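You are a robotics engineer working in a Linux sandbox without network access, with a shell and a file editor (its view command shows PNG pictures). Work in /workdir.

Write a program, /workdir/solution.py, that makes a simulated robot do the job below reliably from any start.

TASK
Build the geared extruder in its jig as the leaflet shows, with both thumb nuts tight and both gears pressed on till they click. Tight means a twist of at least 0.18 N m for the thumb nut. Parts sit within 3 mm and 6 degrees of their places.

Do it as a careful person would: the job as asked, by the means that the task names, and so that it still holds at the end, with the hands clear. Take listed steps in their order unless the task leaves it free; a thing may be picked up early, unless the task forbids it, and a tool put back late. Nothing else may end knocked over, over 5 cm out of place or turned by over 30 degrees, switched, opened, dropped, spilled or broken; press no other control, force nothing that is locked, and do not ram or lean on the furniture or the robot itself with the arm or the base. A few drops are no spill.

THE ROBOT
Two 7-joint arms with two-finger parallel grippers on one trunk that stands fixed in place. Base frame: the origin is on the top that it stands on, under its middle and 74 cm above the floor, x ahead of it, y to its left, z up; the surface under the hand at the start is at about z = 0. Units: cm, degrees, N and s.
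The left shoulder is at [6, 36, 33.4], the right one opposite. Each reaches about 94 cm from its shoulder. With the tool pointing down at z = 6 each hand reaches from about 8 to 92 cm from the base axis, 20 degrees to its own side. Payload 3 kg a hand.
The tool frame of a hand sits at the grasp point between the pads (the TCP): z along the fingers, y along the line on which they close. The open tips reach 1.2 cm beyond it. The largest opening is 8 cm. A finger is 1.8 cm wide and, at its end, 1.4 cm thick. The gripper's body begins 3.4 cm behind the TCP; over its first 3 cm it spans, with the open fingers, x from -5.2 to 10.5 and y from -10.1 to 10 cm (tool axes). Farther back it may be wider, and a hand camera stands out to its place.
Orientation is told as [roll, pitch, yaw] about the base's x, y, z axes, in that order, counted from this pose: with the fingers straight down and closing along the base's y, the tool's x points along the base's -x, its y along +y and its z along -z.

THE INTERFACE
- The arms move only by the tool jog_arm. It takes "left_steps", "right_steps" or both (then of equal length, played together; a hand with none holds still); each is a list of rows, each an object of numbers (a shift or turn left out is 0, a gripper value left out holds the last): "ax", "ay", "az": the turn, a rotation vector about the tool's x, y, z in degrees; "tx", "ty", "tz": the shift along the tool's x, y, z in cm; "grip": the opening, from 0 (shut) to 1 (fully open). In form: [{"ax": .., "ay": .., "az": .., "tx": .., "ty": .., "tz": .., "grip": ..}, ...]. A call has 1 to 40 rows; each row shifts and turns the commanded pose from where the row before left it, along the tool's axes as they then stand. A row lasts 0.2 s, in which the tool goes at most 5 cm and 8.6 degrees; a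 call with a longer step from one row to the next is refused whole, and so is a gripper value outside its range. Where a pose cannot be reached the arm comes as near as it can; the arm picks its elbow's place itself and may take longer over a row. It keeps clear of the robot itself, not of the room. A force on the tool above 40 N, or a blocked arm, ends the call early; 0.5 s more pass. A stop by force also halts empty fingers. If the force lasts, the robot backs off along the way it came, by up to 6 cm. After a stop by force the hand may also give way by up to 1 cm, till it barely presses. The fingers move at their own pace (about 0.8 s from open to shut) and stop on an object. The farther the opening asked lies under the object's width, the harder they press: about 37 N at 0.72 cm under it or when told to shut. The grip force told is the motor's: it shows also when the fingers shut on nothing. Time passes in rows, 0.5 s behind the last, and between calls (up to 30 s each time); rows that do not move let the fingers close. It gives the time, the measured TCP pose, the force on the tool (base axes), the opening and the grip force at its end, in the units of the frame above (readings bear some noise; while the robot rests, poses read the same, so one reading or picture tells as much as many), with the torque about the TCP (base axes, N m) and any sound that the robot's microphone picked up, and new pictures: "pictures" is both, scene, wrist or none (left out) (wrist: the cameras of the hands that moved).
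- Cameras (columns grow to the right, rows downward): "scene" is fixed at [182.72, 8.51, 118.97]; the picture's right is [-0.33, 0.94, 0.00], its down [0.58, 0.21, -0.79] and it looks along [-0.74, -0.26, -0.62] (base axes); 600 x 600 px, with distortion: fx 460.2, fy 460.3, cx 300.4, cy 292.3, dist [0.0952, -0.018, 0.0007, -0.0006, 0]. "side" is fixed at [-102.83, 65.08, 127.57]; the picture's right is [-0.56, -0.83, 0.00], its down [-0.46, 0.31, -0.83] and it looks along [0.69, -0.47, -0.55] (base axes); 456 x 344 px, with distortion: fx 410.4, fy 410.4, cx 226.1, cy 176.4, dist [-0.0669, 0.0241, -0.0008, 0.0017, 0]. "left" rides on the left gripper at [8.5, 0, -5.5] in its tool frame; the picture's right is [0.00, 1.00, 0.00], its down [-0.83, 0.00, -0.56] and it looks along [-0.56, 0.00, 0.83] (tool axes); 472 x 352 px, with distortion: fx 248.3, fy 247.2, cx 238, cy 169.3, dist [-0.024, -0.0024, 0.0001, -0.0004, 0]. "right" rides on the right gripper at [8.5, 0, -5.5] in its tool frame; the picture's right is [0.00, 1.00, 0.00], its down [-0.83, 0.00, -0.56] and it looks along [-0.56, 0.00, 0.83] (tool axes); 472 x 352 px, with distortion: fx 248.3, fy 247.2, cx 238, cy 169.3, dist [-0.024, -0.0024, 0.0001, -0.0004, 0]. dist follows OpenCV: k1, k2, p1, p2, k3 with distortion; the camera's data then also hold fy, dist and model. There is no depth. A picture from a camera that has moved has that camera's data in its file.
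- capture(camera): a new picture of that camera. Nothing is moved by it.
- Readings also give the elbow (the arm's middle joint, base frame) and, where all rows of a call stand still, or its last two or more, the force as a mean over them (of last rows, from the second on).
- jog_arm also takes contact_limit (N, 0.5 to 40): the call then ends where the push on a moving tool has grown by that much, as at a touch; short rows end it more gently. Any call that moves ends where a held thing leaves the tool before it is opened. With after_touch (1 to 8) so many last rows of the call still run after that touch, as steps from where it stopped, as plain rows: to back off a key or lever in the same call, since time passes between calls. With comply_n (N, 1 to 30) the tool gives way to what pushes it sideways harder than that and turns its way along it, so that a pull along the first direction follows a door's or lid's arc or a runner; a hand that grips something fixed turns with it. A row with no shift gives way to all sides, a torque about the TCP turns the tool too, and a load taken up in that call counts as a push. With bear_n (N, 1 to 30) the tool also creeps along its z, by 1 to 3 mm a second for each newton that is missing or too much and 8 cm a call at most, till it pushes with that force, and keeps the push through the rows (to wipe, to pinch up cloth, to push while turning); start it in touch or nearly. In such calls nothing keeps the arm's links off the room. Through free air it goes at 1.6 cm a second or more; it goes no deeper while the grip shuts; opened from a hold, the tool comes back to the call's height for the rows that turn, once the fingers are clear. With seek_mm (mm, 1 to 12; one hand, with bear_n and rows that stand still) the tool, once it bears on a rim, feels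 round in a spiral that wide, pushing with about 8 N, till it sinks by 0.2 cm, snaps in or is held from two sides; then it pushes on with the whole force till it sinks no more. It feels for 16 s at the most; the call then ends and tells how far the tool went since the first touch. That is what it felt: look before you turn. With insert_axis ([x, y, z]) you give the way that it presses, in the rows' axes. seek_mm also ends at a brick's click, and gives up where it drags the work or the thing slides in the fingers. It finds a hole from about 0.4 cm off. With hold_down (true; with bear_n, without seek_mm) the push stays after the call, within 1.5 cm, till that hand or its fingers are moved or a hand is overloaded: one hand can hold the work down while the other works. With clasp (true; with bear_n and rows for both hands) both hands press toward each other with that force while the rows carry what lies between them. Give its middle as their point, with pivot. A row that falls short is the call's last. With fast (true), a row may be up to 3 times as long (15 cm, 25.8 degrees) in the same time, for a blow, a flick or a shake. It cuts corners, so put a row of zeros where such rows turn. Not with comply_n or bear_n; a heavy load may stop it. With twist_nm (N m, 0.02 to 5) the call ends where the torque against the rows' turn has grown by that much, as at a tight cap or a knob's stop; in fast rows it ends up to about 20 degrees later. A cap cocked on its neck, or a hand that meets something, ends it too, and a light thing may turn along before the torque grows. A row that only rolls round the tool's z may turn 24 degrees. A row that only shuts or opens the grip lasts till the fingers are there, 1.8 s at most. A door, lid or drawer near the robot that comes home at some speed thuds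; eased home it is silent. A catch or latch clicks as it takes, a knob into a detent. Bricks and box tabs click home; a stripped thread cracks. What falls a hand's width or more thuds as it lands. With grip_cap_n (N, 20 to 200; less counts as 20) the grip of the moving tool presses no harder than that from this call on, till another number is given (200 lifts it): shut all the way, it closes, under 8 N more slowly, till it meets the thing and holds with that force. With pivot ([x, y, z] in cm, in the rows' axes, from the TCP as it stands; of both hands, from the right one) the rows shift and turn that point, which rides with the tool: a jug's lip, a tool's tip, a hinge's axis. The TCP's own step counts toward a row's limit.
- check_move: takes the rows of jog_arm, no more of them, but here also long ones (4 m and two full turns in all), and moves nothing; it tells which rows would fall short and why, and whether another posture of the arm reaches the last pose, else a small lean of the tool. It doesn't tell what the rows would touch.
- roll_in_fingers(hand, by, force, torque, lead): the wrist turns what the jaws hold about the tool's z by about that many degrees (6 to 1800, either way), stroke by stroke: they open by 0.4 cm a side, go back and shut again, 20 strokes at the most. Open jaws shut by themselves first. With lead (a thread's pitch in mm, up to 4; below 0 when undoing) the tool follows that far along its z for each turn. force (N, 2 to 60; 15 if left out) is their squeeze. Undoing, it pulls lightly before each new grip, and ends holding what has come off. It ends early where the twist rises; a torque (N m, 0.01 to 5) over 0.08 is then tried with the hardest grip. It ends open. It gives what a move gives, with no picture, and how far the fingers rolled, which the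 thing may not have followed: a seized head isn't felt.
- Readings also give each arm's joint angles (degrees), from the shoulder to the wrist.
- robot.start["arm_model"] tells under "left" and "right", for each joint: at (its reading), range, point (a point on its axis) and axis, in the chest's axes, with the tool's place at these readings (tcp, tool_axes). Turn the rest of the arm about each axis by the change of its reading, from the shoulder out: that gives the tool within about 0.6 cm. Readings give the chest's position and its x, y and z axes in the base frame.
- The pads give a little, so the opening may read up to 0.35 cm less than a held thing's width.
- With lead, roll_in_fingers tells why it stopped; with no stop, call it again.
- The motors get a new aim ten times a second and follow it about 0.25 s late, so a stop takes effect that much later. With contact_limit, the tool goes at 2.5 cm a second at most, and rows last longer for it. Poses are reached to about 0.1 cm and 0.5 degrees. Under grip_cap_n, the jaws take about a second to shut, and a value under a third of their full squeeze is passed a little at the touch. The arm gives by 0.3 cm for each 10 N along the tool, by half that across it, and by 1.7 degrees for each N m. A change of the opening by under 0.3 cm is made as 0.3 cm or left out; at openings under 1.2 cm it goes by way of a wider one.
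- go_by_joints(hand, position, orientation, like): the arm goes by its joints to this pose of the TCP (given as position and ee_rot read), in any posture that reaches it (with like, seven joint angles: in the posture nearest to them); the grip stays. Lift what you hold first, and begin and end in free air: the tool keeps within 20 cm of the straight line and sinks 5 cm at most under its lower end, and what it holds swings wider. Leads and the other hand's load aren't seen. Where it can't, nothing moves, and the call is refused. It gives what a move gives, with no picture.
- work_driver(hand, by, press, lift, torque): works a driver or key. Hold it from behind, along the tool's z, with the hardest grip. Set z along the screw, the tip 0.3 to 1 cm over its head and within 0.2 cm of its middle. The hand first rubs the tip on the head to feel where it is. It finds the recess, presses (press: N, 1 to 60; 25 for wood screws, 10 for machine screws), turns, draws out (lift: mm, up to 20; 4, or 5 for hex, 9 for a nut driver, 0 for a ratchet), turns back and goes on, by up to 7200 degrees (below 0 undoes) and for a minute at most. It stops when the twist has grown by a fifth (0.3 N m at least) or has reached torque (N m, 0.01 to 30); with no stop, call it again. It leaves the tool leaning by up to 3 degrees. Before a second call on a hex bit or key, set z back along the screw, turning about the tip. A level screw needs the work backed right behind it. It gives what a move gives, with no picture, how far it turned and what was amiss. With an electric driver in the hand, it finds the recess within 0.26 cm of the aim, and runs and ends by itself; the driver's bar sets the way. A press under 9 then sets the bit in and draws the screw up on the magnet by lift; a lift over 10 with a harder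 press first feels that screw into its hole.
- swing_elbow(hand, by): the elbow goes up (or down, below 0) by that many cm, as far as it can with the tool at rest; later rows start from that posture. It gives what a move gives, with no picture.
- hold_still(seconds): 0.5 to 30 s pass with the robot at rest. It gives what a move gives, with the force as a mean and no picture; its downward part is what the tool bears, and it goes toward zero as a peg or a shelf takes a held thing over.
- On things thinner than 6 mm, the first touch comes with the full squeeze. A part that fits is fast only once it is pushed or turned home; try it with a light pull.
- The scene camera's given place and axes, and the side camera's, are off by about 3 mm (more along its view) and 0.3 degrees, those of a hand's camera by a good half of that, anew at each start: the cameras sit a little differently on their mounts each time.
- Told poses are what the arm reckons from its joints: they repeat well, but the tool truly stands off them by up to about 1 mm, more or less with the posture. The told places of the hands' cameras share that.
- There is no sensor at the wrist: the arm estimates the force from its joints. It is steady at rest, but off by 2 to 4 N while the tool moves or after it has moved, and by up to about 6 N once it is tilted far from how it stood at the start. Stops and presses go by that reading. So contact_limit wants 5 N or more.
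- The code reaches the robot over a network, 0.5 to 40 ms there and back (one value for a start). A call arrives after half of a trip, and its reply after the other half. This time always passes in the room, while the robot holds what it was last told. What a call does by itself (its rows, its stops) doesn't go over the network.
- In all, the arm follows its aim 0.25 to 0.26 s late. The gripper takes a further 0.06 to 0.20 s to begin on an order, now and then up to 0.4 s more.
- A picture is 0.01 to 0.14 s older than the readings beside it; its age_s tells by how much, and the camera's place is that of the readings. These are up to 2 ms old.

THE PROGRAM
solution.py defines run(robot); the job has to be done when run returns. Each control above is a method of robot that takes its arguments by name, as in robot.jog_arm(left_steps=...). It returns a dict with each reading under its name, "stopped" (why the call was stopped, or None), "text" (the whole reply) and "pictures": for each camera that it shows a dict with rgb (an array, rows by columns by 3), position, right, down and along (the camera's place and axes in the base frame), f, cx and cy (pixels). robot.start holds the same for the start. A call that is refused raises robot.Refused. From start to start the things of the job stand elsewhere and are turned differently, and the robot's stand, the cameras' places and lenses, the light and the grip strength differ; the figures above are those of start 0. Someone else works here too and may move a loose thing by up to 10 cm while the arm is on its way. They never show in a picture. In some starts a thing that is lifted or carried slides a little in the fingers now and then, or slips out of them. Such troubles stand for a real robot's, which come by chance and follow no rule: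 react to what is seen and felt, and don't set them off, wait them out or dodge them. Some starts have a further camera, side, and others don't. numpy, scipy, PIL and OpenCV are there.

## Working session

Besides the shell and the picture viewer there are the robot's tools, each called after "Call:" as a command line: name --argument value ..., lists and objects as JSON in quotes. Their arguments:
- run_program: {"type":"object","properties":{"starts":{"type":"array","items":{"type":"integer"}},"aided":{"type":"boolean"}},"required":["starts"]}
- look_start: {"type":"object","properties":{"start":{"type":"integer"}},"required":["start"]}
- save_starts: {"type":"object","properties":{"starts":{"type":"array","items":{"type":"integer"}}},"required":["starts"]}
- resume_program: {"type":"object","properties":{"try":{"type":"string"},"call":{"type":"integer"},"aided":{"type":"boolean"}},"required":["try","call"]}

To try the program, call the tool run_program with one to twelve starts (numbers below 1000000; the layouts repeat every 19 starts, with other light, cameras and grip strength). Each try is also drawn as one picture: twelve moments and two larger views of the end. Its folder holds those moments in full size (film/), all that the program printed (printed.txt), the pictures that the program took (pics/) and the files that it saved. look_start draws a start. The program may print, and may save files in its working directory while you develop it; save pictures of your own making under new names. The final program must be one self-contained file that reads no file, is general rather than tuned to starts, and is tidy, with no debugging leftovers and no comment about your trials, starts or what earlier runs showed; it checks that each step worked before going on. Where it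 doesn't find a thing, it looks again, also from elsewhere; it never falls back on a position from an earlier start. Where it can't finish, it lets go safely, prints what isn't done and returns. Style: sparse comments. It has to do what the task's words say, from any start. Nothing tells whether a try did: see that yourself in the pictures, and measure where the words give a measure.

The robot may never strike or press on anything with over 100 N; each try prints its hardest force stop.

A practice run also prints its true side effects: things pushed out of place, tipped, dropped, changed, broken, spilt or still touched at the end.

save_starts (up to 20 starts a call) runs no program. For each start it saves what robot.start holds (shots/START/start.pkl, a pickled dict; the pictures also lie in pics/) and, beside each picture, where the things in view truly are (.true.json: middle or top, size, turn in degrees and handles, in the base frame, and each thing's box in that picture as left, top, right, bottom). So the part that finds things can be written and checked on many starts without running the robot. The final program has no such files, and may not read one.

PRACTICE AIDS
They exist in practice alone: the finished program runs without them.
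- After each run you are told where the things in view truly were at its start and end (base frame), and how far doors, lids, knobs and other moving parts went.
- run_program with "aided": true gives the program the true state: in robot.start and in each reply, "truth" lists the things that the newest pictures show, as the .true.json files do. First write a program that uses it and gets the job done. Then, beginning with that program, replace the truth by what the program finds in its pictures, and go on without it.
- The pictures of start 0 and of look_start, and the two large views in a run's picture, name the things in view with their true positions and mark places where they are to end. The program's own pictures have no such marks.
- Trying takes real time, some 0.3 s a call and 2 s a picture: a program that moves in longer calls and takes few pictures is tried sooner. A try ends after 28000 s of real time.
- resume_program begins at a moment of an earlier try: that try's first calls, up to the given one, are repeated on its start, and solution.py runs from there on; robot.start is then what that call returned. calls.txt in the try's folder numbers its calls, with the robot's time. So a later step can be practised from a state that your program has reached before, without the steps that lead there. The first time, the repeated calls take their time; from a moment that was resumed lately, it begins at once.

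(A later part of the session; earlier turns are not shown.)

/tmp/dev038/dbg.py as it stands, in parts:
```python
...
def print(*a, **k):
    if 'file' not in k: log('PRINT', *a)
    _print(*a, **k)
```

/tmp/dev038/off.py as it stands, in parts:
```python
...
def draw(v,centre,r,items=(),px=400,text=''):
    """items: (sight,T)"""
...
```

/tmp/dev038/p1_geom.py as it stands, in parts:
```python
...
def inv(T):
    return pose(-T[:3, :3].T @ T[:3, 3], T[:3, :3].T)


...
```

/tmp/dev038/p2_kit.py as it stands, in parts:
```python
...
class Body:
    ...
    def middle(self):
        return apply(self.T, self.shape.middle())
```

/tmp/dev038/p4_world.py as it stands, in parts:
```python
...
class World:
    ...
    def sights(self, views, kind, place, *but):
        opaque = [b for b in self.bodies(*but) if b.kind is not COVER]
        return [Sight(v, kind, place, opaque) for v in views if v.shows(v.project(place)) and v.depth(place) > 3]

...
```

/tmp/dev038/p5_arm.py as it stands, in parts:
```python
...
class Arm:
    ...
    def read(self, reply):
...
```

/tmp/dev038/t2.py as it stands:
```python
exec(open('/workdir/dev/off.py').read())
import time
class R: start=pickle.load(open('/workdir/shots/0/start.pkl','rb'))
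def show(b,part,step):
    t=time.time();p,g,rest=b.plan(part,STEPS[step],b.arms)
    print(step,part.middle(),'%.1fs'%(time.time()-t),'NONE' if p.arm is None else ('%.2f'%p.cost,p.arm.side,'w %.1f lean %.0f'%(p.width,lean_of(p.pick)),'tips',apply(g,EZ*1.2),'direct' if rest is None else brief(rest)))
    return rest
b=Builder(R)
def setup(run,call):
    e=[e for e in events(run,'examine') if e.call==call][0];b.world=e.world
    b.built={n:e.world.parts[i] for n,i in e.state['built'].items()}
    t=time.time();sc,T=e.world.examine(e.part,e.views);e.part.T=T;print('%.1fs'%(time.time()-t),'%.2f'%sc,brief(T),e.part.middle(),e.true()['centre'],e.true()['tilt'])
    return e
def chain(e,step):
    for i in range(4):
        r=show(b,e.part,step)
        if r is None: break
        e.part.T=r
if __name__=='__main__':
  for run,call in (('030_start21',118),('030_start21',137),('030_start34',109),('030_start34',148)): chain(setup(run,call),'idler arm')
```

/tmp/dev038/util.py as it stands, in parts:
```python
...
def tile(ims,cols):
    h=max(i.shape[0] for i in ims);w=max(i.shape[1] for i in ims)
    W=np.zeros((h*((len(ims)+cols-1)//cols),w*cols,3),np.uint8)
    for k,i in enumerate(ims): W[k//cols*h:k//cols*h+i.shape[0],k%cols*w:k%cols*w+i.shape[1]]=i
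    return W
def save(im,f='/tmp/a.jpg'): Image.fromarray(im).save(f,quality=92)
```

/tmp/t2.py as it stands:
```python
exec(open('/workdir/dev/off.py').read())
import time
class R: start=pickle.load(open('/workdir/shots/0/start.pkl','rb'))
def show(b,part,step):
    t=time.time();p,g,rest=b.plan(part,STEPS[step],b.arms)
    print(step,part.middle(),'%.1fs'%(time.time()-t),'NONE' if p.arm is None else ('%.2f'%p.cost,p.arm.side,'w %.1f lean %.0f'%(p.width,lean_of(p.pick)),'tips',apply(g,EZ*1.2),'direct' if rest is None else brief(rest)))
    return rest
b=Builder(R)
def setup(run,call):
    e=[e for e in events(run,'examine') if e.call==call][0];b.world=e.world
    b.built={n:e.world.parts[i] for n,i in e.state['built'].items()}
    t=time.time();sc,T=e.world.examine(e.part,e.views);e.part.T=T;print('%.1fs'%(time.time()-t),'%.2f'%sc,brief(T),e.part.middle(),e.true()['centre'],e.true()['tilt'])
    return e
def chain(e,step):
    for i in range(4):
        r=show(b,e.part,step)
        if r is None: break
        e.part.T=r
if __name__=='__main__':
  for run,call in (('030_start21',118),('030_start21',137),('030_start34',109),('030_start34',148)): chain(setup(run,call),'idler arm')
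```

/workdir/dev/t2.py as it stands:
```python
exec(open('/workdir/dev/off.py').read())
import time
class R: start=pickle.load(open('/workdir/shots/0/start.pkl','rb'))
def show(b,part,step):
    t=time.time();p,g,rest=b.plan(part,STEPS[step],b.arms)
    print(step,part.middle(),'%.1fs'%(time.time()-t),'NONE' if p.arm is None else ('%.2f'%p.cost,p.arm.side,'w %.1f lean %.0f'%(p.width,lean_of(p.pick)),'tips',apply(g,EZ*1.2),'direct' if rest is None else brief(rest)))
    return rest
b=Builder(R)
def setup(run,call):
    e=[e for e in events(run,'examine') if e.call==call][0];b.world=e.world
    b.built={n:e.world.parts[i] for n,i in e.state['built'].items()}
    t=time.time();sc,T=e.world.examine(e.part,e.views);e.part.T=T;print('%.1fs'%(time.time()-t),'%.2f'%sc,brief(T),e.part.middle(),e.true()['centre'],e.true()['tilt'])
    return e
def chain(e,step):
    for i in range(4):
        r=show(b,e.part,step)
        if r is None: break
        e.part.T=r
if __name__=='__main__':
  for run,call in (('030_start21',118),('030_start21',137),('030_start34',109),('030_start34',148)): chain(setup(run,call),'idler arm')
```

```bash
cd /workdir && cat dev/p4_world.py dev/p5_arm.py
```

```text
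# ---------------------------------------------------------------- what is where

WANTED = (COVER, WHEEL, IDLER, GUIDE, BEARING, BEARING, SHAFT, PINION, SPRING, NUT, NUT, MOTOR)
HOLDERS = {BEARING: [(22.5, -9, 0.8), (28, -9, 0.8)], SHAFT: [(16.5, -9, 0.18)], COVER: [(0, -15, 1.0)]}
PATCHES = {WHEEL: (8, 70), IDLER: (1.5, 20), GUIDE: (0.5, 6), BEARING: (0.5, 4), SHAFT: (0.3, 2.5), PINION: (1.5, 9),
           SPRING: (0.6, 5), COVER: (15, 120), MOTOR: (0.5, 35), NUT: (1.5, 14)}


def find_frame(view):
    """The frame's pose and the score for it: it is the large grey thing on the wood."""
    found = []
    for place in view.blobs("grey", BOARD + DECK, 50, 220):
        sights = [Sight(view, FRAME, place, [])]
        shifts = lattice((3.5, 3.5, 0), 0.25)
        tries = [match(sights, pose([*place[:2], BOARD], R), shifts) for R in FRAME.upright]
        found += [climb(sights, T, [EZ], [EX, EY], (2, 1)) for _, T in sorted(tries, key=lambda t: -t[0])[:4]]
    return best_of(found)


class Relief:
    """The height of whatever stands on the table, as it is and widened by each of the margins."""
    CELL, CORNER, SIZE = 0.1, np.array([-10, -50]), np.array([1150, 900])
    MARGINS = (0, 1, 2, 4, 10)

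    def __init__(self, bodies):
        heights = np.zeros(self.SIZE, np.float32)
        for radius, top in ((4.5, 6), (2.5, 99)):  # the robot's camera pole
            cv2.circle(heights, self.cell(np.zeros(2))[::-1].tolist(), int(radius / self.CELL), top, -1)
        for body in bodies:
            for solid in body.shape.solids:
                corners = apply(body.T, solid[2])
                (x0, y0), (x1, y1) = self.cell(corners.min(0)), self.cell(corners.max(0)) + 1
                eye = np.r_[corners.mean(0)[:2], 1e4]
                x, y = np.mgrid[x0:x1, y0:y1] * self.CELL
                rays = np.stack([x + self.CORNER[0], y + self.CORNER[1], 0 * x], -1) - eye
                hit = body.shape.cast(apply(inv(body.T), eye), rays @ body.T[:3, :3], solid)[..., 0]
                heights[x0:x1, y0:y1] = np.maximum(heights[x0:x1, y0:y1], eye[2] * (1 - hit))
        self.maps = [heights]
        for more in np.diff(self.MARGINS):
            self.maps.append(cv2.dilate(self.maps[-1], disc(more)))

    def cell(self, points):
        return np.rint((points[..., :2] - self.CORNER) / self.CELL).astype(int).clip(0, self.SIZE - 1)

    def lifts(self, points):
        """For each margin, how far each set of points has to be raised to be clear."""
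        x, y = np.moveaxis(self.cell(points), -1, 0)
        return np.array([(heights[x, y] - points[..., 2]).max(-1) for heights in self.maps])

    def to_rest(self, points):
        """How far a thing has to be raised so as neither to float nor to be sunk in the table or the board."""
        ground = min(self.maps[0][tuple(self.cell(points).T)].min(), BOARD)
        return np.clip(0, ground - points[:, 2].min() - 0.1, self.lifts(points)[2] + 0.1)


class World:
    def __init__(self, kit):
        self.frame, self.board = Body(FRAME, kit), Body(KIT_BOARD, kit)
        self.leaflet = Body(LEAFLET, kit @ pose((0, -27, -0.4)))
        self.parts = []

    def bodies(self, *but):
        return [b for b in [self.frame, self.board, self.leaflet] + self.parts if b not in but]

    def relief(self, *but):
        return Relief(self.bodies(*but))

    def loose(self, kind=None):
        return [p for p in self.parts if p.seat is None and kind in (None, p.kind)]

    def move_kit(self, T):
        self.frame.T = T
        if norm((T - self.board.T)[:3, 3]) > 0.4:
            self.board.T = T
        for part in self.parts:
            if part.seat is not None:
                part.T = T @ part.seat

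    def beyond_board(self, place):
        x, y, _ = apply(inv(self.board.T), place)
        return max(abs(x) - 34, abs(y + 7.5) - 17)

    @staticmethod
    def resting(kind, place, R, ground):
        """The part with its middle over this place, lying on the ground."""
        T = pose(place - R @ kind.shape.middle(), R)
        return shifted(T, EZ * (ground - apply(T, kind.shape.corners)[:, 2].min()))

    def sights(self, views, kind, place, *but):
        opaque = [b for b in self.bodies(*but) if b.kind is not COVER]
        return [Sight(v, kind, place, opaque) for v in views if v.shows(v.project(place)) and v.depth(place) > 3]

    def hidden_share(self, part, eye):
        """How much of the part other things hide from this eye."""
        points = apply(part.T, thinned(part.shape.wire, 24))
        near = [b for b in self.bodies(part, self.board) if b.kind is not COVER
                and norm(b.middle() - part.middle()) < b.shape.radius() + 6]
        hidden = [b.shape.hides(apply(inv(b.T), points), apply(inv(b.T), eye)) for b in near]
        return np.any(hidden, 0).mean()

    def fit_furniture(self, views):
        sights = [Sight(v, KIT_BOARD, self.board.middle(), [self.frame]) for v in views]
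        self.board.T = refine(sights, self.board.T, spread=(0.3, 0.3, 0.02, 0.01, 0.01, 1), reaches=(4, 3, 2, 2))
        sights = [Sight(v, LEAFLET, self.leaflet.middle(), []) for v in views]
        for reach, step in ((8, 0.4), (2, 0.2)):
            shifts = lattice((reach, reach / 2, 0), step) @ self.board.T[:3, :3].T
            yaws = np.arange(-4, 4.1) * reach / 8
            self.leaflet.T = best_of(match(sights, self.leaflet.T @ pose(yaw=a), shifts) for a in yaws)[1]
        self.leaflet.T = refine(sights, self.leaflet.T, spread=(3, 3, 0.02, 0.02, 0.02, 3), reaches=(9, 7, 5, 4, 3, 2))

    def track(self, body, views, reach=0.3, turn=0.1):
        """Follows a small sideways shift of a body; gives the score and the pose."""
        sights = self.sights(views, body.kind, body.middle(), body)
        if not sights:
            return 0.0, body.T
        _, T = match(sights, body.T, lattice((reach, reach, 0), 0.05))
        T = refine(sights, T, body.T, (reach / 6, reach / 6, 0.001, 0.005, 0.005, turn), reaches=(3, 2, 2, 1.5))
        return match(sights, T)[0], T

    def follow_frame(self, views):
        score, T = self.track(self.frame, views)
        if score < 1.8 * FRAME.sure:
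            far_score, far = self.track(self.frame, views, 2.0, 1.0)
            score, T = best_of([(score, T), (far_score - 0.1, far)])
        if score > FRAME.sure:
            self.move_kit(T)

    def seeds(self, kind, views, relief, fallen):
        """Places where something of the kind's colour lies on the table, the board or the kit."""
        known = [b for b in self.bodies(self.board) if b.kind is not COVER]
        if fallen:
            known = [b for b in known if b.kind.colour in (None, kind.colour)]
        places = []
        for view in views:
            for end in view.blobs(kind.colour.split()[0], 0.8, *PATCHES[kind], known):
                ray = np.linspace(view.T[:3, 3], end, 300)
                place = ray[np.argmax(relief.lifts(ray[:, None])[0] > -0.9)]
                if self.beyond_board(place) < 30 and all(norm(place - p) > 1 for p in places):
                    places.append(place)
        return places

    def spot(self, kind, views, dismissed=(), fallen=False):
        """The likeliest pose of a part of this kind that is not yet known, with its score."""
        others = [p.middle() for p in self.parts if p.kind is kind] + list(dismissed)
        best = 0.0, None
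        for holder in HOLDERS.get(kind, ()):
            T = self.board.T @ pose(holder)
            place = apply(T, kind.shape.middle())
            sights = self.sights(views, kind, place)
            if sights and all(norm(place - p) > 1.5 for p in others):
                best = best_of([best, match(sights, T, lattice((0.3, 0.3, 0), 0.06))])
        if best[0] > kind.sure:
            return 1.0, best[1]
        reach = 3.0 if kind is MOTOR else 0.8 + 0.25 * kind.shape.radius()
        relief = self.relief()
        for place in self.seeds(kind, views, relief, fallen):
            nearest = sorted(views, key=lambda v: norm(v.project(place) - v.centre))[:3]
            sights = self.sights(nearest, kind, place)
            shifts = lattice((reach, reach, 0.45 * (len(sights) > 1)), 0.15)
            turns = (kind.upright + kind.fallen * fallen) * bool(sights)
            tries = [match(sights, self.resting(kind, place, R, place[2] - 0.85), shifts) for R in turns]
            for score, T in sorted(tries, key=lambda t: -t[0])[:2]:
                if score > 0.6 * max(best[0], kind.sure):
                    score, T = climb(sights, T, [EX, EY, EZ], [EX, EY, EZ][:1 + min(len(sights), 2)], (14, 7))
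                    if all(norm(apply(T, kind.shape.middle()) - p) > 1.5 for p in others):
                        unsupported = abs(relief.lifts(apply(T, kind.shape.wire))[0])
                        seen = max(sight.share(T) for sight in sights)
                        best = best_of([best, (score * ramp(unsupported, 2.5, 0.7) * ramp(seen, 0, 0.55), T)])
        return best

    def examine(self, part, views):
        """The part's pose in close views, with the score for it."""
        kind, sights = part.kind, self.sights(views, part.kind, part.middle(), part)
        if not sights:
            return 0.0, part.T
        relief = self.relief(part)

        def fits(start, turns, reach):
            shifts = lattice((reach, reach, 0.35 * reach), reach / 8)
            _, T = best_of(match(sights, turned(kind.shape, start, R), shifts) for R in turns)
            free = refine(sights, climb(sights, T, [EX, EY, EZ], [EX, EY, EZ], (12, 5))[1])
            flat = refine(sights, kind.levelled(free), spread=(1, 1, 1, 0.01, 0.01, 10))
            lying = shifted(flat, EZ * relief.to_rest(apply(flat, kind.shape.wire)))
            _, lying = match(sights, lying, lattice((0.5, 0.5, 0), 0.05))
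            lying = refine(sights, lying, spread=(1, 1, 0.001, 0.01, 0.01, 10))
            for T, doubt in ((flat, 0), (lying, 0.01), (free, 0.02 + (norm(rotvec(flat @ inv(free))[:2]) < 4))):
                doubt += (0.25 if part.worked else 0.08 if kind is NUT else 0.01) * (kind.tilt(T, part.T) > 135)
                doubt += 0.3 * min(abs(relief.to_rest(apply(T, kind.shape.wire))), 0.4)
                yield match(sights, T)[0] - doubt, T

        groups = [turns for turns in ([part.T[:3, :3]], kind.upright, kind.fallen) if turns]
        found = [fit for turns in groups for fit in fits(part.T, turns, 0.8)]
        score, T = best_of(found)
        if score < 2.2 * kind.sure:
            groups += [[rot(S[:3, 0] * lean) @ T[:3, :3] for S in spins(12)] for lean in (25, 50)]
            found += [(score - 0.02, T) for turns in groups[1:] for score, T in fits(part.T, turns, 1.5)]
            T = best_of(found)[1]
            for rest in kind.rests[1:]:
                found += [(score - 0.02, T) for score, T in fits(T, [S[:3, :3] @ rest for S in spins(24)], 0.8)]
        if part.seat is not None:
            score, T = self.track(part, views, 0.2, 1.0)
            found.append((score + 0.06, T))
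        if len(kind.alike) == 1:
            twins = [T for T in best_of(found)[1] @ kind.shape.half_turns() if kind.fallen or T[2, 2] > 0]
            found += [fit for T in twins for fit in fits(T, [T[:3, :3]], 0.2)]
        return best_of(found)
# ---------------------------------------------------------------- the arms

CAMERA = np.array([8.5, 0, -5.5])
GAZE = np.array([-0.56, 0, 0.83])
ROW = ("tx", "ty", "tz", "ax", "ay", "az")
UPPER_ARM, FOREARM = 32.7, 39.3
OPEN = 8.0
TOUCH = 6.0


class Mishap(Exception):
    """Something did not work, and can be tried again."""


def tool_axes(yaw, pitch=0.0):
    return rot(EZ * yaw) @ rot(EY * pitch) @ DOWN


def camera_pose(place, R):
    return pose(np.asarray(place, float) - R @ CAMERA, R)


def surface(x0, x1, y0, y1, z0, z1, step):
    """Points on the sides of a box in the tool's axes, and on its face toward the finger tips."""
    x, y, z = np.meshgrid(*(np.linspace(a, b, 2 + int((b - a) / step)) for a, b in ((x0, x1), (y0, y1), (z0, z1))))
    return np.stack([x, y, z], -1)[(x == x0) | (x == x1) | (y == y0) | (y == y1) | (z == z1)]


PALM = np.concatenate([surface(-2, 2, -10.2, 10.2, -3.6, -3.4, 0.9), surface(-3, 3, -10.3, 10.3, -9, -5, 2),
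                       surface(-5.2, -2.9, -2, 2, -6, -4.3, 0.9), surface(7.2, 10.7, -2, 2, -8, -4.7, 0.9),
                       surface(-6, 7, -6, 6, -20, -10, 3)])


@lru_cache(None)
def finger_points(width, gap):
    """Points on the room that the fingers take between these openings."""
    x, share, z = surface(-1, 1, 0, 2, -2.7, 1.2, 0.36).T
    back = ramp(z, 1.2, -2.2)
    y = width / 2 + share / 2 * ((gap - width) / 2 + 1.45 + 1.2 * back)
    half = np.c_[x * (0.87 + 0.18 * back), y, z]
    return np.r_[half, half * [1, -1, 1]]


def eased(n):
    """Shares of a way for about n rows that start and end gently."""
    rows = np.arange(int(np.ceil(n)) + 3 if n > 1 else 1 + int(3 * n))
    speed = np.minimum(np.minimum(rows + 1, rows[::-1] + 0.5), 3)
    return np.cumsum(speed) / speed.sum()


class Arm:
    def __init__(self, robot, side):
        self.robot, self.side = robot, side
        self.sign = 1 if side == "left" else -1
        self.shoulder = np.array([6, 36 * self.sign, 33.4])
        self.home = pose((50, 44 * self.sign, 34), DOWN)
        self.calibrated, self.woods = False, []
        self.load = self.held = self.width = None  # the part in the fingers, its pose in the tool's axes, its width
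        self.clicked = False
        self.read(robot.start)
        self.posture = self.joints
        self.mount = inv(self.T) @ camera_of(robot.start["pictures"][side])

    def read(self, reply):
        position, angles, self.gap = (reply[f"{self.side}_{k}"] for k in ("position", "ee_rot", "finger_gap"))
        self.T = pose(position, Rotation.from_euler("xyz", angles, degrees=True).as_matrix() @ DOWN)
        self.force, self.torque = (np.array(reply[f"{self.side}_{k}"]) for k in ("ft_force", "wrist_torque"))
        self.elbow, self.joints = reply[f"{self.side}_elbow"], reply[f"{self.side}_joint angles"]
        self.clicked |= any(sound in str(reply.get("heard")) for sound in ("snap", "click"))
        if self.load:
            self.load.T = self.T @ self.held
            if self.gap < max(self.width - 0.45, 0.1):
                self.load = None
                raise Mishap("it slipped out of the fingers")
        return reply

    def _wrist(self, tools):
        """The wrist's middle, and the direction from it to the hand's axis."""
        along = tools[..., :3, 2]
        out = tools[..., :3, 3] - 20.7 * along - self.shoulder
        across = unit(out - along * np.sum(out * along, -1)[..., None])
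        return self.shoulder + out - 8.8 * across, across

    def twist(self, tools):
        """The last joint's angle from the middle of its range."""
        x, y = (np.sum(self._wrist(tools)[1] * tools[..., :3, i], -1) for i in (0, 1))
        return wrap(np.degrees(np.arctan2(-y, -x)) + 45 * self.sign)

    def bend(self, tools):
        """How far the hand is bent inward and sideways from the forearm's line, with the elbow up."""
        out = self._wrist(tools)[0] - self.shoulder
        stretch, ahead = norm(out), unit(out * (1, 1, 0))
        corner = np.arccos(np.clip((stretch ** 2 + FOREARM ** 2 - UPPER_ARM ** 2) / (2 * stretch * FOREARM), -1, 1))
        forearm = np.degrees(np.arccos(-out[..., 2] / stretch) - corner) - 12
        along = tools[..., :3, 2]
        hand = np.degrees(np.arctan2(np.sum(along * ahead, -1), -along[..., 2]))
        return forearm - hand, np.degrees(np.arcsin(np.abs(np.cross(ahead, along)[..., 2]).clip(0, 1)))

    def strain(self, tools):
        """A cost that grows toward the limits of the arm, and is infinite beyond them."""
        wrist = self._wrist(tools)[0] - self.shoulder
        stretch, twist = norm(wrist), np.abs(self.twist(tools))
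        elbow = (wrist[..., 2] + np.sqrt(np.maximum((UPPER_ARM + FOREARM) ** 2 - stretch ** 2, 0))) * 0.45
        inward, sideways = self.bend(tools)
        crossing = norm((tools[..., :3, 3] - self.shoulder * (1, -1, 1))[..., :2])
        cost = (ramp(stretch, 68, 71) + 4 * ramp(stretch, 71, 71.8) + ramp(twist, 120, 150) + twist / 500
                + 1.5 * ramp(inward, 10, -15) + 2 * ramp(crossing, 34, 26))
        if self.side == "right":  # this arm reaches over the leaflet
            cost = cost + 3 * ramp(elbow, 2, -3)
        steady = (inward > -15) & (sideways < np.maximum(1.5, 1.3 * (inward - 5)))
        apart = (crossing > 22) & (tools[..., 1, 3] * self.sign > -24)
        return np.where((stretch < 71.8) & (stretch > 24) & (twist < 150) & steady & apart, cost, np.inf)

    def wrist_points(self, tools):
        wrist, across = self._wrist(tools)
        axis = np.cross(tools[:, :3, 2], across)
        grid = product(np.arange(-6, 12.1, 2), np.arange(-5, 5.1, 2))
        return np.stack([wrist + a * axis + b * across - 5.5 * EZ for a, b in grid], 1)

    def lifts(self, relief, tools, width, gap):
        """For each margin, how far the hand has to be raised from each pose to be clear."""
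        bulk = np.concatenate([apply_each(tools, PALM), self.wrist_points(tools)], 1)
        return np.maximum(relief.lifts(apply_each(tools, finger_points(width, gap))), relief.lifts(bulk)[[3, 3, 3, 4, 4]])

    def way(self, start, end, stride=3.5):
        """Poses along a way that curves round the shoulder, on which the hand turns as its last joint allows."""
        ends = []
        for T in (start, end):
            x, y, z = T[:3, 3] - self.shoulder
            bearing = np.degrees(np.arctan2(y, x))
            R = rot(-EZ * bearing) @ T[:3, :3]
            lean, about = swing(-EZ, R[:, 2]), self.twist(T) - 45 * self.sign
            ends.append(np.r_[np.hypot(x, y), z, bearing, about + wrap(yaw_of(lean.T @ R @ DOWN) - about), rotvec(lean)])
        change, most = ends[1] - ends[0], np.abs(ends).max(0)
        sweep = np.radians(abs(change[2]))
        length = norm(np.r_[change[:2], most[0] * sweep])
        angle = abs(change[2] + change[3]) + norm(change[4:]) + norm(most[4:]) * sweep
        return [pose(self.shoulder, yaw=bearing) @ pose((out, 0, z), rot(lean) @ tool_axes(yaw))
                for out, z, bearing, yaw, *lean in ends[0] + eased(max(length / stride, angle / 8))[:, None] * change]

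    def raise_elbow(self):
        """Puts the elbow up again if it has wandered to a side."""
        out = unit(self._wrist(self.T)[0] - self.shoulder)
        aside = np.cross(out, self.elbow - self.shoulder)
        if angle_between(np.cross(out, EZ), aside) > 22 and norm(aside) > 4:
            self.read(self.robot.swing_elbow(hand=self.side, by=30))

    def untangle(self):
        """Goes back to the usual posture if the wrist has flipped over."""
        if abs(self.joints[4]) > 90:
            self.rise(max(0, 34 - self.T[2, 3]), 3)
            self.read(self.robot.go_by_joints(hand=self.side, position=self.home[:3, 3].tolist(),
                                              orientation=[0, 0, 0], like=self.posture))

    def jog(self, rows, **options):
        return self.read(self.robot.jog_arm(**{f"{self.side}_steps": rows}, **options))

    def follow(self, poses, **options):
        steps = [inv(a) @ b for a, b in zip([self.T] + poses, poses)]
        rows = [dict(zip(ROW, np.r_[step[:3, 3], rotvec(step)].tolist())) for step in steps]
        for first in range(0, len(rows), 40):
            reply = self.jog(rows[first:first + 40], **options)
            if reply["stopped"]:
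                break
        return reply

    def move(self, T, stride=3.5, **options):
        return self.follow(self.way(self.T, T, stride), **options)

    def feel(self, T, stride=0.4):
        """Moves slowly; tells whether it touched something on the way."""
        return bool(self.move(T, stride, contact_limit=TOUCH)["stopped"])

    def off(self, T):
        return norm(self.T[:3, 3] - T[:3, 3]) + 0.03 * norm(rotvec(inv(self.T) @ T))

    def settle(self, T):
        """Goes slowly to a pose, in a second go if the first falls short; tells whether nothing was in the way."""
        return not any(self.off(T) > 0.14 and self.feel(T) for _ in range(2))

    def rise(self, by, stride=0.6):
        goal = shifted(self.T, EZ * by)
        if all(self.move(goal, stride)["stopped"] for _ in range(3)):
            raise Mishap("the hand cannot be raised")

    def grip(self, gap, **options):
        return self.jog([{"grip": float(np.clip(gap / OPEN, 0, 1))}, {}], **options)

    def look(self):
        picture = self.jog([{}], pictures="wrist")["pictures"][self.side]
        wood = wood_colour(picture["rgb"])
        if wood is not None:
            self.woods.append(wood)
        return View(picture, self.T, self.gap, self.mount, np.median(self.woods, 0) if self.woods else WOOD)
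```

```bash
cd /workdir && python3 - <<'E'
from PIL import Image
a=[Image.open(f'runs/038_start88/pics/{n}_left.png').resize((944,704),Image.BICUBIC).crop((200,100,760,620)) for n in (264,266)]
im=Image.new('RGB',(1120,520));im.paste(a[0],(0,0));im.paste(a[1],(560,0));im.save('/tmp/a.jpg',quality=88)
E
```

```text
(no output)
```

View /tmp/a.jpg

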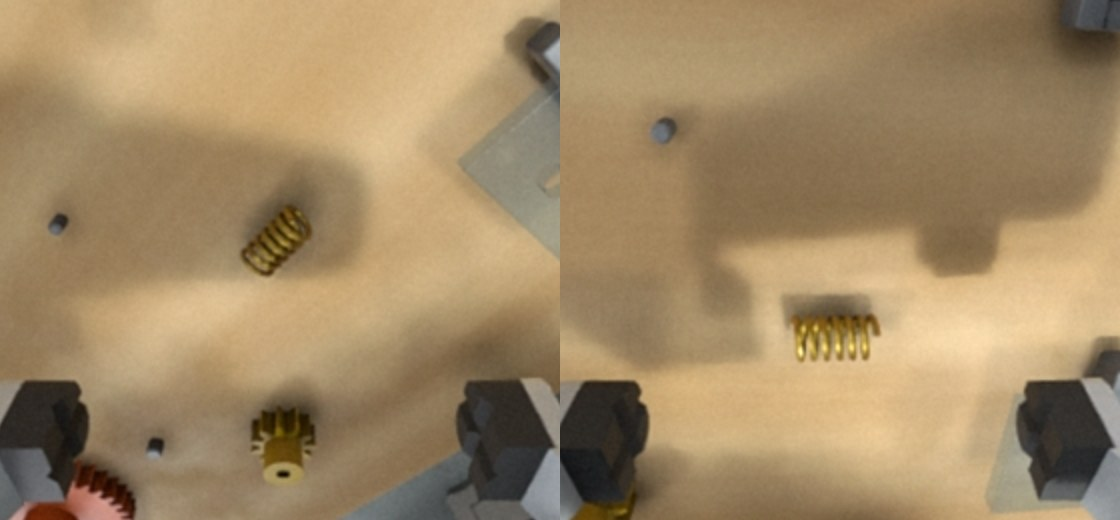

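```bash
cd /workdir && cat > /tmp/v.py <<'E'
exec(open('/workdir/dev/t2.py').read())
e=setup('038_start88',268)
ims=[]
for v in e.views:
    sg=e.world.sights([v],e.kind,e.part.middle(),e.part)
    ims.append(draw(v,e.part.middle(),70,[],px=500));ims.append(draw(v,e.part.middle(),70,[(sg[0],e.part.T)],px=500))
save(tile(ims,2))
print(inv(e.world.frame.T)@e.part.T)
E
python3 /tmp/v.py; sed -n 1,236p dev/p2_kit.py | grep -n -i -A14 "^GUIDE"
```

```text
211:GUIDE = Kind("filament guide", guide_shape(), "green and blue", 360, 24, None,
212-             [((0, 0, 1.4), EX, 1.4, (0, 0.5, 0.6), 0), ((0, 0, 0.6), EX, 1.4, (0, 0.5, 0.6), 0.5),
213-              ((-0.25, 0.55, 1.25), EY, 2.1, (0.3, 0, 0.3), 1.0)],
214-             [ON_SIDE, -ON_SIDE, EX * 90, OVER, EX * -36, EX * -157])
215-SPRING = Kind("spring", spring_shape(), "coil", 180, 18, [S @ F for S in spins(24, EX) for F in spins(2)],
216-              [((0, 0, 0), EX, 2.2, (0, 0.45, 0.45), 0), ((0, 0, 0), EY, 1.2, (0.9, 0, 0), 0)], [ON_SIDE])
217-COVER = Kind("cover plate", cover_shape(), "clear", 360, 72, None,
218-             [((x, 0, 0.3), EY, 4.4, (0.9, 0, 0.3), 0.4 * abs(x)) for x in (0.6, -4, 4, -6.6, 6.6)], squat=False)
219-NUT = Kind("thumb nut", nut_shape(), "black", 0, 1, spins(24),
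220-           [((0, 0, 1.0), EY, 2.6, (0, 0, 0.5), 0), ((0, 0, 0.25), EY, 1.4, (0, 0, 0.25), 3)], [ON_SIDE, OVER])
221-PINION = Kind("small gear", gear_shape(11, 0.88, 1.28, 0.75, 0.26), "yellow", 360 / 11, 4, spins(11),
222-              [((0, 0, 1.55), EY, 1.5, (0, 0, 0.55), 0), ((0, 0, 0.5), EY, 2.5, (0, 0, 0.5), 3)], [ON_SIDE, OVER])
223-WHEEL = Kind("large gear", gear_shape(34, 3.17, 3.58, 1.2, 0.395), "orange", 360 / 34, 4, spins(34),
224-             [((0, 0, 1.55), EY, 2.4, (0, 0, 0.55), 0), ((0, 0, 0.5), EY, 7.15, (0, 0, 0.5), 4)], [ON_SIDE, OVER])
225-Traceback (most recent call last):
  File "/tmp/v.py", line 1, in <module>
    exec(open('/workdir/dev/t2.py').read())
    ~~~~^^^^^^^^^^^^^^^^^^^^^^^^^^^^^^^^^^^
  File "<string>", line 20, in <module>
  File "<string>", line 10, in setup
  File "<string>", line 33, in events
IndexError: index 5 is out of bounds for axis 0 with size 0
```

View /tmp/a.jpg

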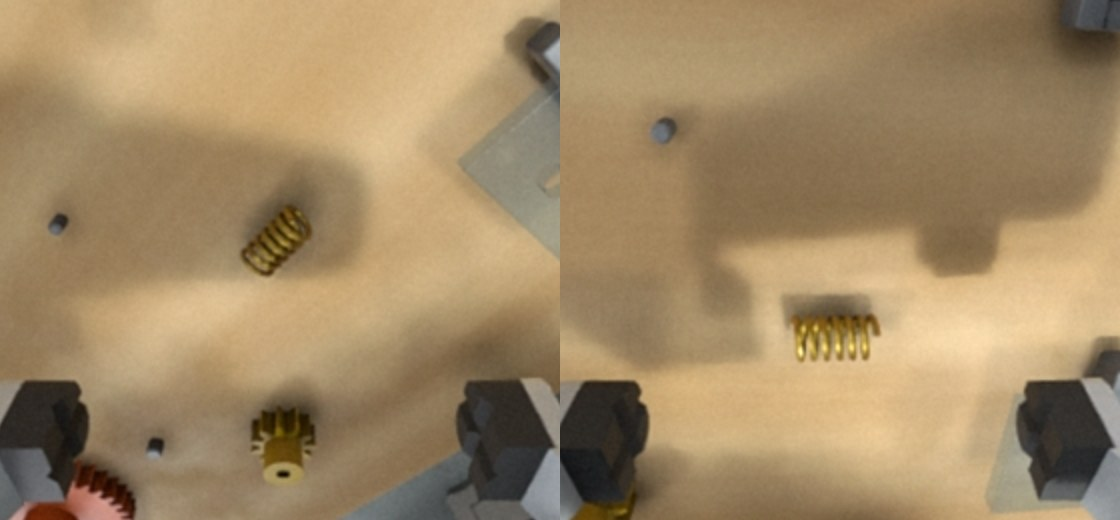

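```bash
cd /workdir && sed -i '/^if __name__/,$d' dev/t2.py && python3 /tmp/v.py
```

```text
13.6s 0.58 [46.56  8.16  3.66] yaw -30.0 tilt 57.3 [45.85  8.29  4.52] [45.8, 8.4, 4.5] 61
[[ 0.58  0.17 -0.8  -1.16]
 [-0.6   0.76 -0.27  2.14]
 [ 0.56  0.63  0.54  2.86]
 [ 0.    0.    0.    1.  ]]
```

View /tmp/a.jpg

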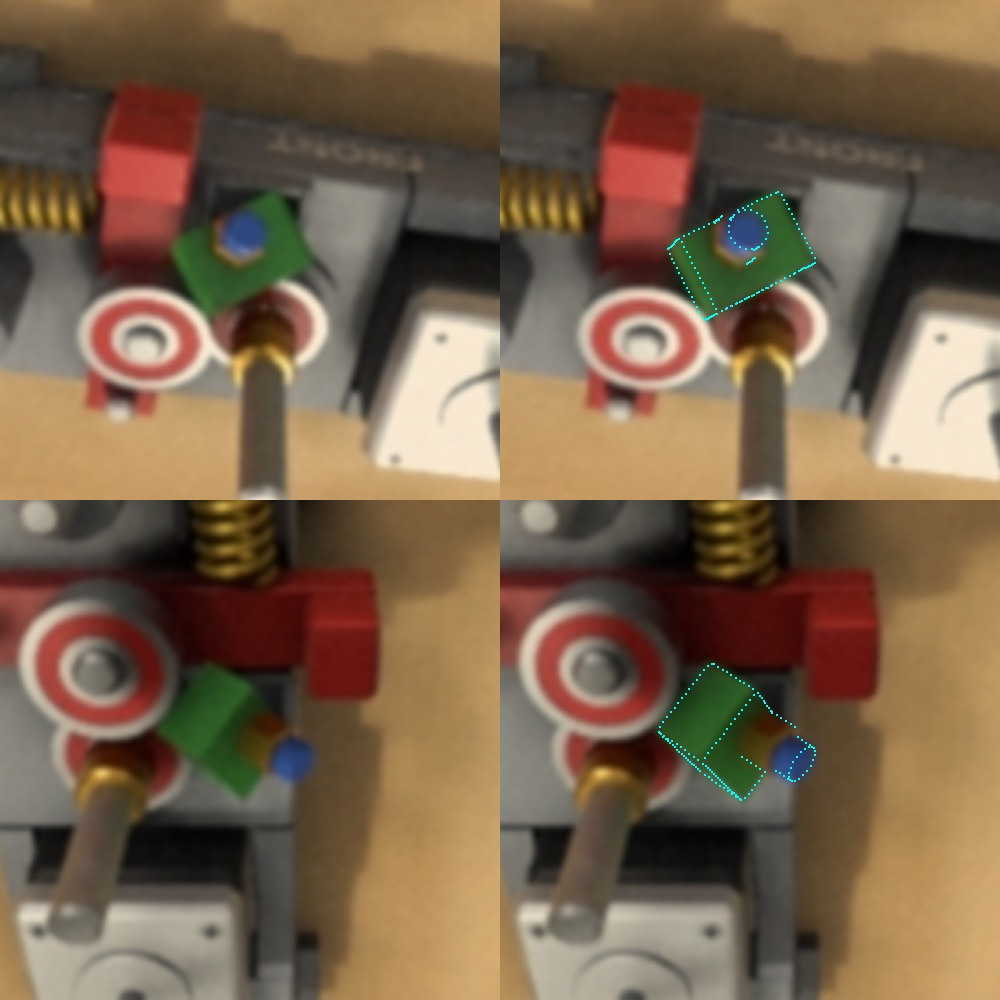

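```bash
cd /workdir && grep -n -A12 "^def guide_shape" dev/p2_kit.py; sed -n '/^class Kind/,/^FRAME/p' dev/p2_kit.py; sed -n 196,236p dev/p2_kit.py
```

```text
121:def guide_shape():
122-    s = Shape(0.1)
123-    s.box(-0.7, 0.7, -0.5, 0.5, 0, 2.0, tint=True)
124-    fitting = shifted(ALONG_Y, (-0.25, 0, 1.24))
125-    s.cylinder(0.44, 0.5, 1.15, at=fitting, edges="s")
126-    s.cylinder(0.32, 1.15, 1.53, at=fitting, edges="ts", tint=True)
127-    return s
128-
129-
130-def spring_shape():
131-    s = Shape(0.1)
132-    s.cylinder(0.55, -1.0, 1.0, at=ALONG_X, tint=True)
133-    return s
class Kind:
    """A kind of part. A grip is (middle, closing axis, width, half sizes of the gripped faces, cost)."""

    def __init__(self, name, shape, colour, period=360, yaws=24, alike=None, grips=(), fallen=(), squat=True):
        self.name, self.shape, self.colour, self.grips = name, shape, colour, grips
        self.sure = 0.3 if any(shape.tinted) else 0.2
        self.period, self.alike = period, alike or spins(1)
        self.upright = [rot(EZ * period * i / yaws) for i in range(yaws)]
        self.rests = [np.eye(3)] + [rot(turn) for turn in fallen]
        self.leans = [rot(S[:3, 0] * 15) for S in spins(4)] if squat else []  # from these it falls back to rest
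        self.fallen = [S[:3, :3] @ rest for rest in self.rests[1:] for S in spins(24)]

    def tilt(self, T, other):
        """The angle between the part's main axis in two poses."""
        axis = 0 if self.colour == "coil" else 2
        return min(angle_between((T @ S)[:3, axis], other[:3, axis]) for S in self.alike)

    def levelled(self, T):
        """The nearest pose in which the part would rest on a level surface."""
        ups = [(T @ S)[:3, :3] @ rest.T @ EZ for S in self.alike for rest in self.rests]
        return turned(self.shape, T, swing(max(ups, key=lambda up: up[2]), EZ) @ T[:3, :3])


ON_SIDE, OVER = EY * 90, EY * 180
FRAME = Kind("frame", frame_shape(), "grey", yaws=72)
FRAME = Kind("frame", frame_shape(), "grey", yaws=72)
KIT_BOARD = Kind("board", board_shape(), None)
LEAFLET = Kind("leaflet", leaflet_shape(), None)
MOTOR = Kind("motor", motor_shape(), "black", 90, 9, spins(4),
             [((0, 0, 2.8), EY, 4.2, (0.9, 0, 0.95), 0)]
             + [((0, 0, 5.5), S[:3, 1], 0.5, (0, 0, 0.8), 5) for S in spins(16)[:4]], [ON_SIDE])
BEARING = Kind("bearing", bearing_shape(), "red", 0, 1,
               [S @ F for S in spins(24) for F in (pose(), pose(EZ * 0.8, rot(OVER)))],
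               [((0, 0, 0.4), EY, 2.4, (0, 0, 0.4), 0)], [ON_SIDE])
SHAFT = Kind("drive shaft", shaft_shape(), "yellow", 0, 1, spins(24),
             [((0, 0, 3.6), EY, 0.77, (0, 0, 0.9), 0), ((0, 0, 1.4), EY, 1.2, (0, 0, 0.5), 3)], [ON_SIDE], squat=False)
IDLER = Kind("idler arm", idler_shape(), "red", 360, 36, None,
             [((0, 0, 0.4), EX, 1.4, (0, 0.7, 0.4), 0), ((0, 2.6, 0.4), EX, 1.4, (0, 0.9, 0.4), 0.3),
              ((-0.06, 5.85, 1.4), EY, 1.1, (0.6, 0, 0.6), 1.5), ((0, 2.85, 0.4), EY, 7.1, (0.7, 0, 0.4), 4)],
             [ON_SIDE, -ON_SIDE, OVER])
GUIDE = Kind("filament guide", guide_shape(), "green and blue", 360, 24, None,
             [((0, 0, 1.4), EX, 1.4, (0, 0.5, 0.6), 0), ((0, 0, 0.6), EX, 1.4, (0, 0.5, 0.6), 0.5),
              ((-0.25, 0.55, 1.25), EY, 2.1, (0.3, 0, 0.3), 1.0)],
             [ON_SIDE, -ON_SIDE, EX * 90, OVER, EX * -36, EX * -157])
SPRING = Kind("spring", spring_shape(), "coil", 180, 18, [S @ F for S in spins(24, EX) for F in spins(2)],
              [((0, 0, 0), EX, 2.2, (0, 0.45, 0.45), 0), ((0, 0, 0), EY, 1.2, (0.9, 0, 0), 0)], [ON_SIDE])
COVER = Kind("cover plate", cover_shape(), "clear", 360, 72, None,
             [((x, 0, 0.3), EY, 4.4, (0.9, 0, 0.3), 0.4 * abs(x)) for x in (0.6, -4, 4, -6.6, 6.6)], squat=False)
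NUT = Kind("thumb nut", nut_shape(), "black", 0, 1, spins(24),
           [((0, 0, 1.0), EY, 2.6, (0, 0, 0.5), 0), ((0, 0, 0.25), EY, 1.4, (0, 0, 0.25), 3)], [ON_SIDE, OVER])
PINION = Kind("small gear", gear_shape(11, 0.88, 1.28, 0.75, 0.26), "yellow", 360 / 11, 4, spins(11),
              [((0, 0, 1.55), EY, 1.5, (0, 0, 0.55), 0), ((0, 0, 0.5), EY, 2.5, (0, 0, 0.5), 3)], [ON_SIDE, OVER])
WHEEL = Kind("large gear", gear_shape(34, 3.17, 3.58, 1.2, 0.395), "orange", 360 / 34, 4, spins(34),
             [((0, 0, 1.55), EY, 2.4, (0, 0, 0.55), 0), ((0, 0, 0.5), EY, 7.15, (0, 0, 0.5), 4)], [ON_SIDE, OVER])


class Body:
    def __init__(self, kind, T, shape=None):
        self.kind, self.shape, self.T = kind, shape or kind.shape, T
        self.seat = None  # its pose in the kit's axes, once it is built in
        self.worked = 0  # how often it was pressed or tightened where it is
        self.locked = False  # whether it has clicked home or withstood the twist

    def middle(self):
        return apply(self.T, self.shape.middle())
```

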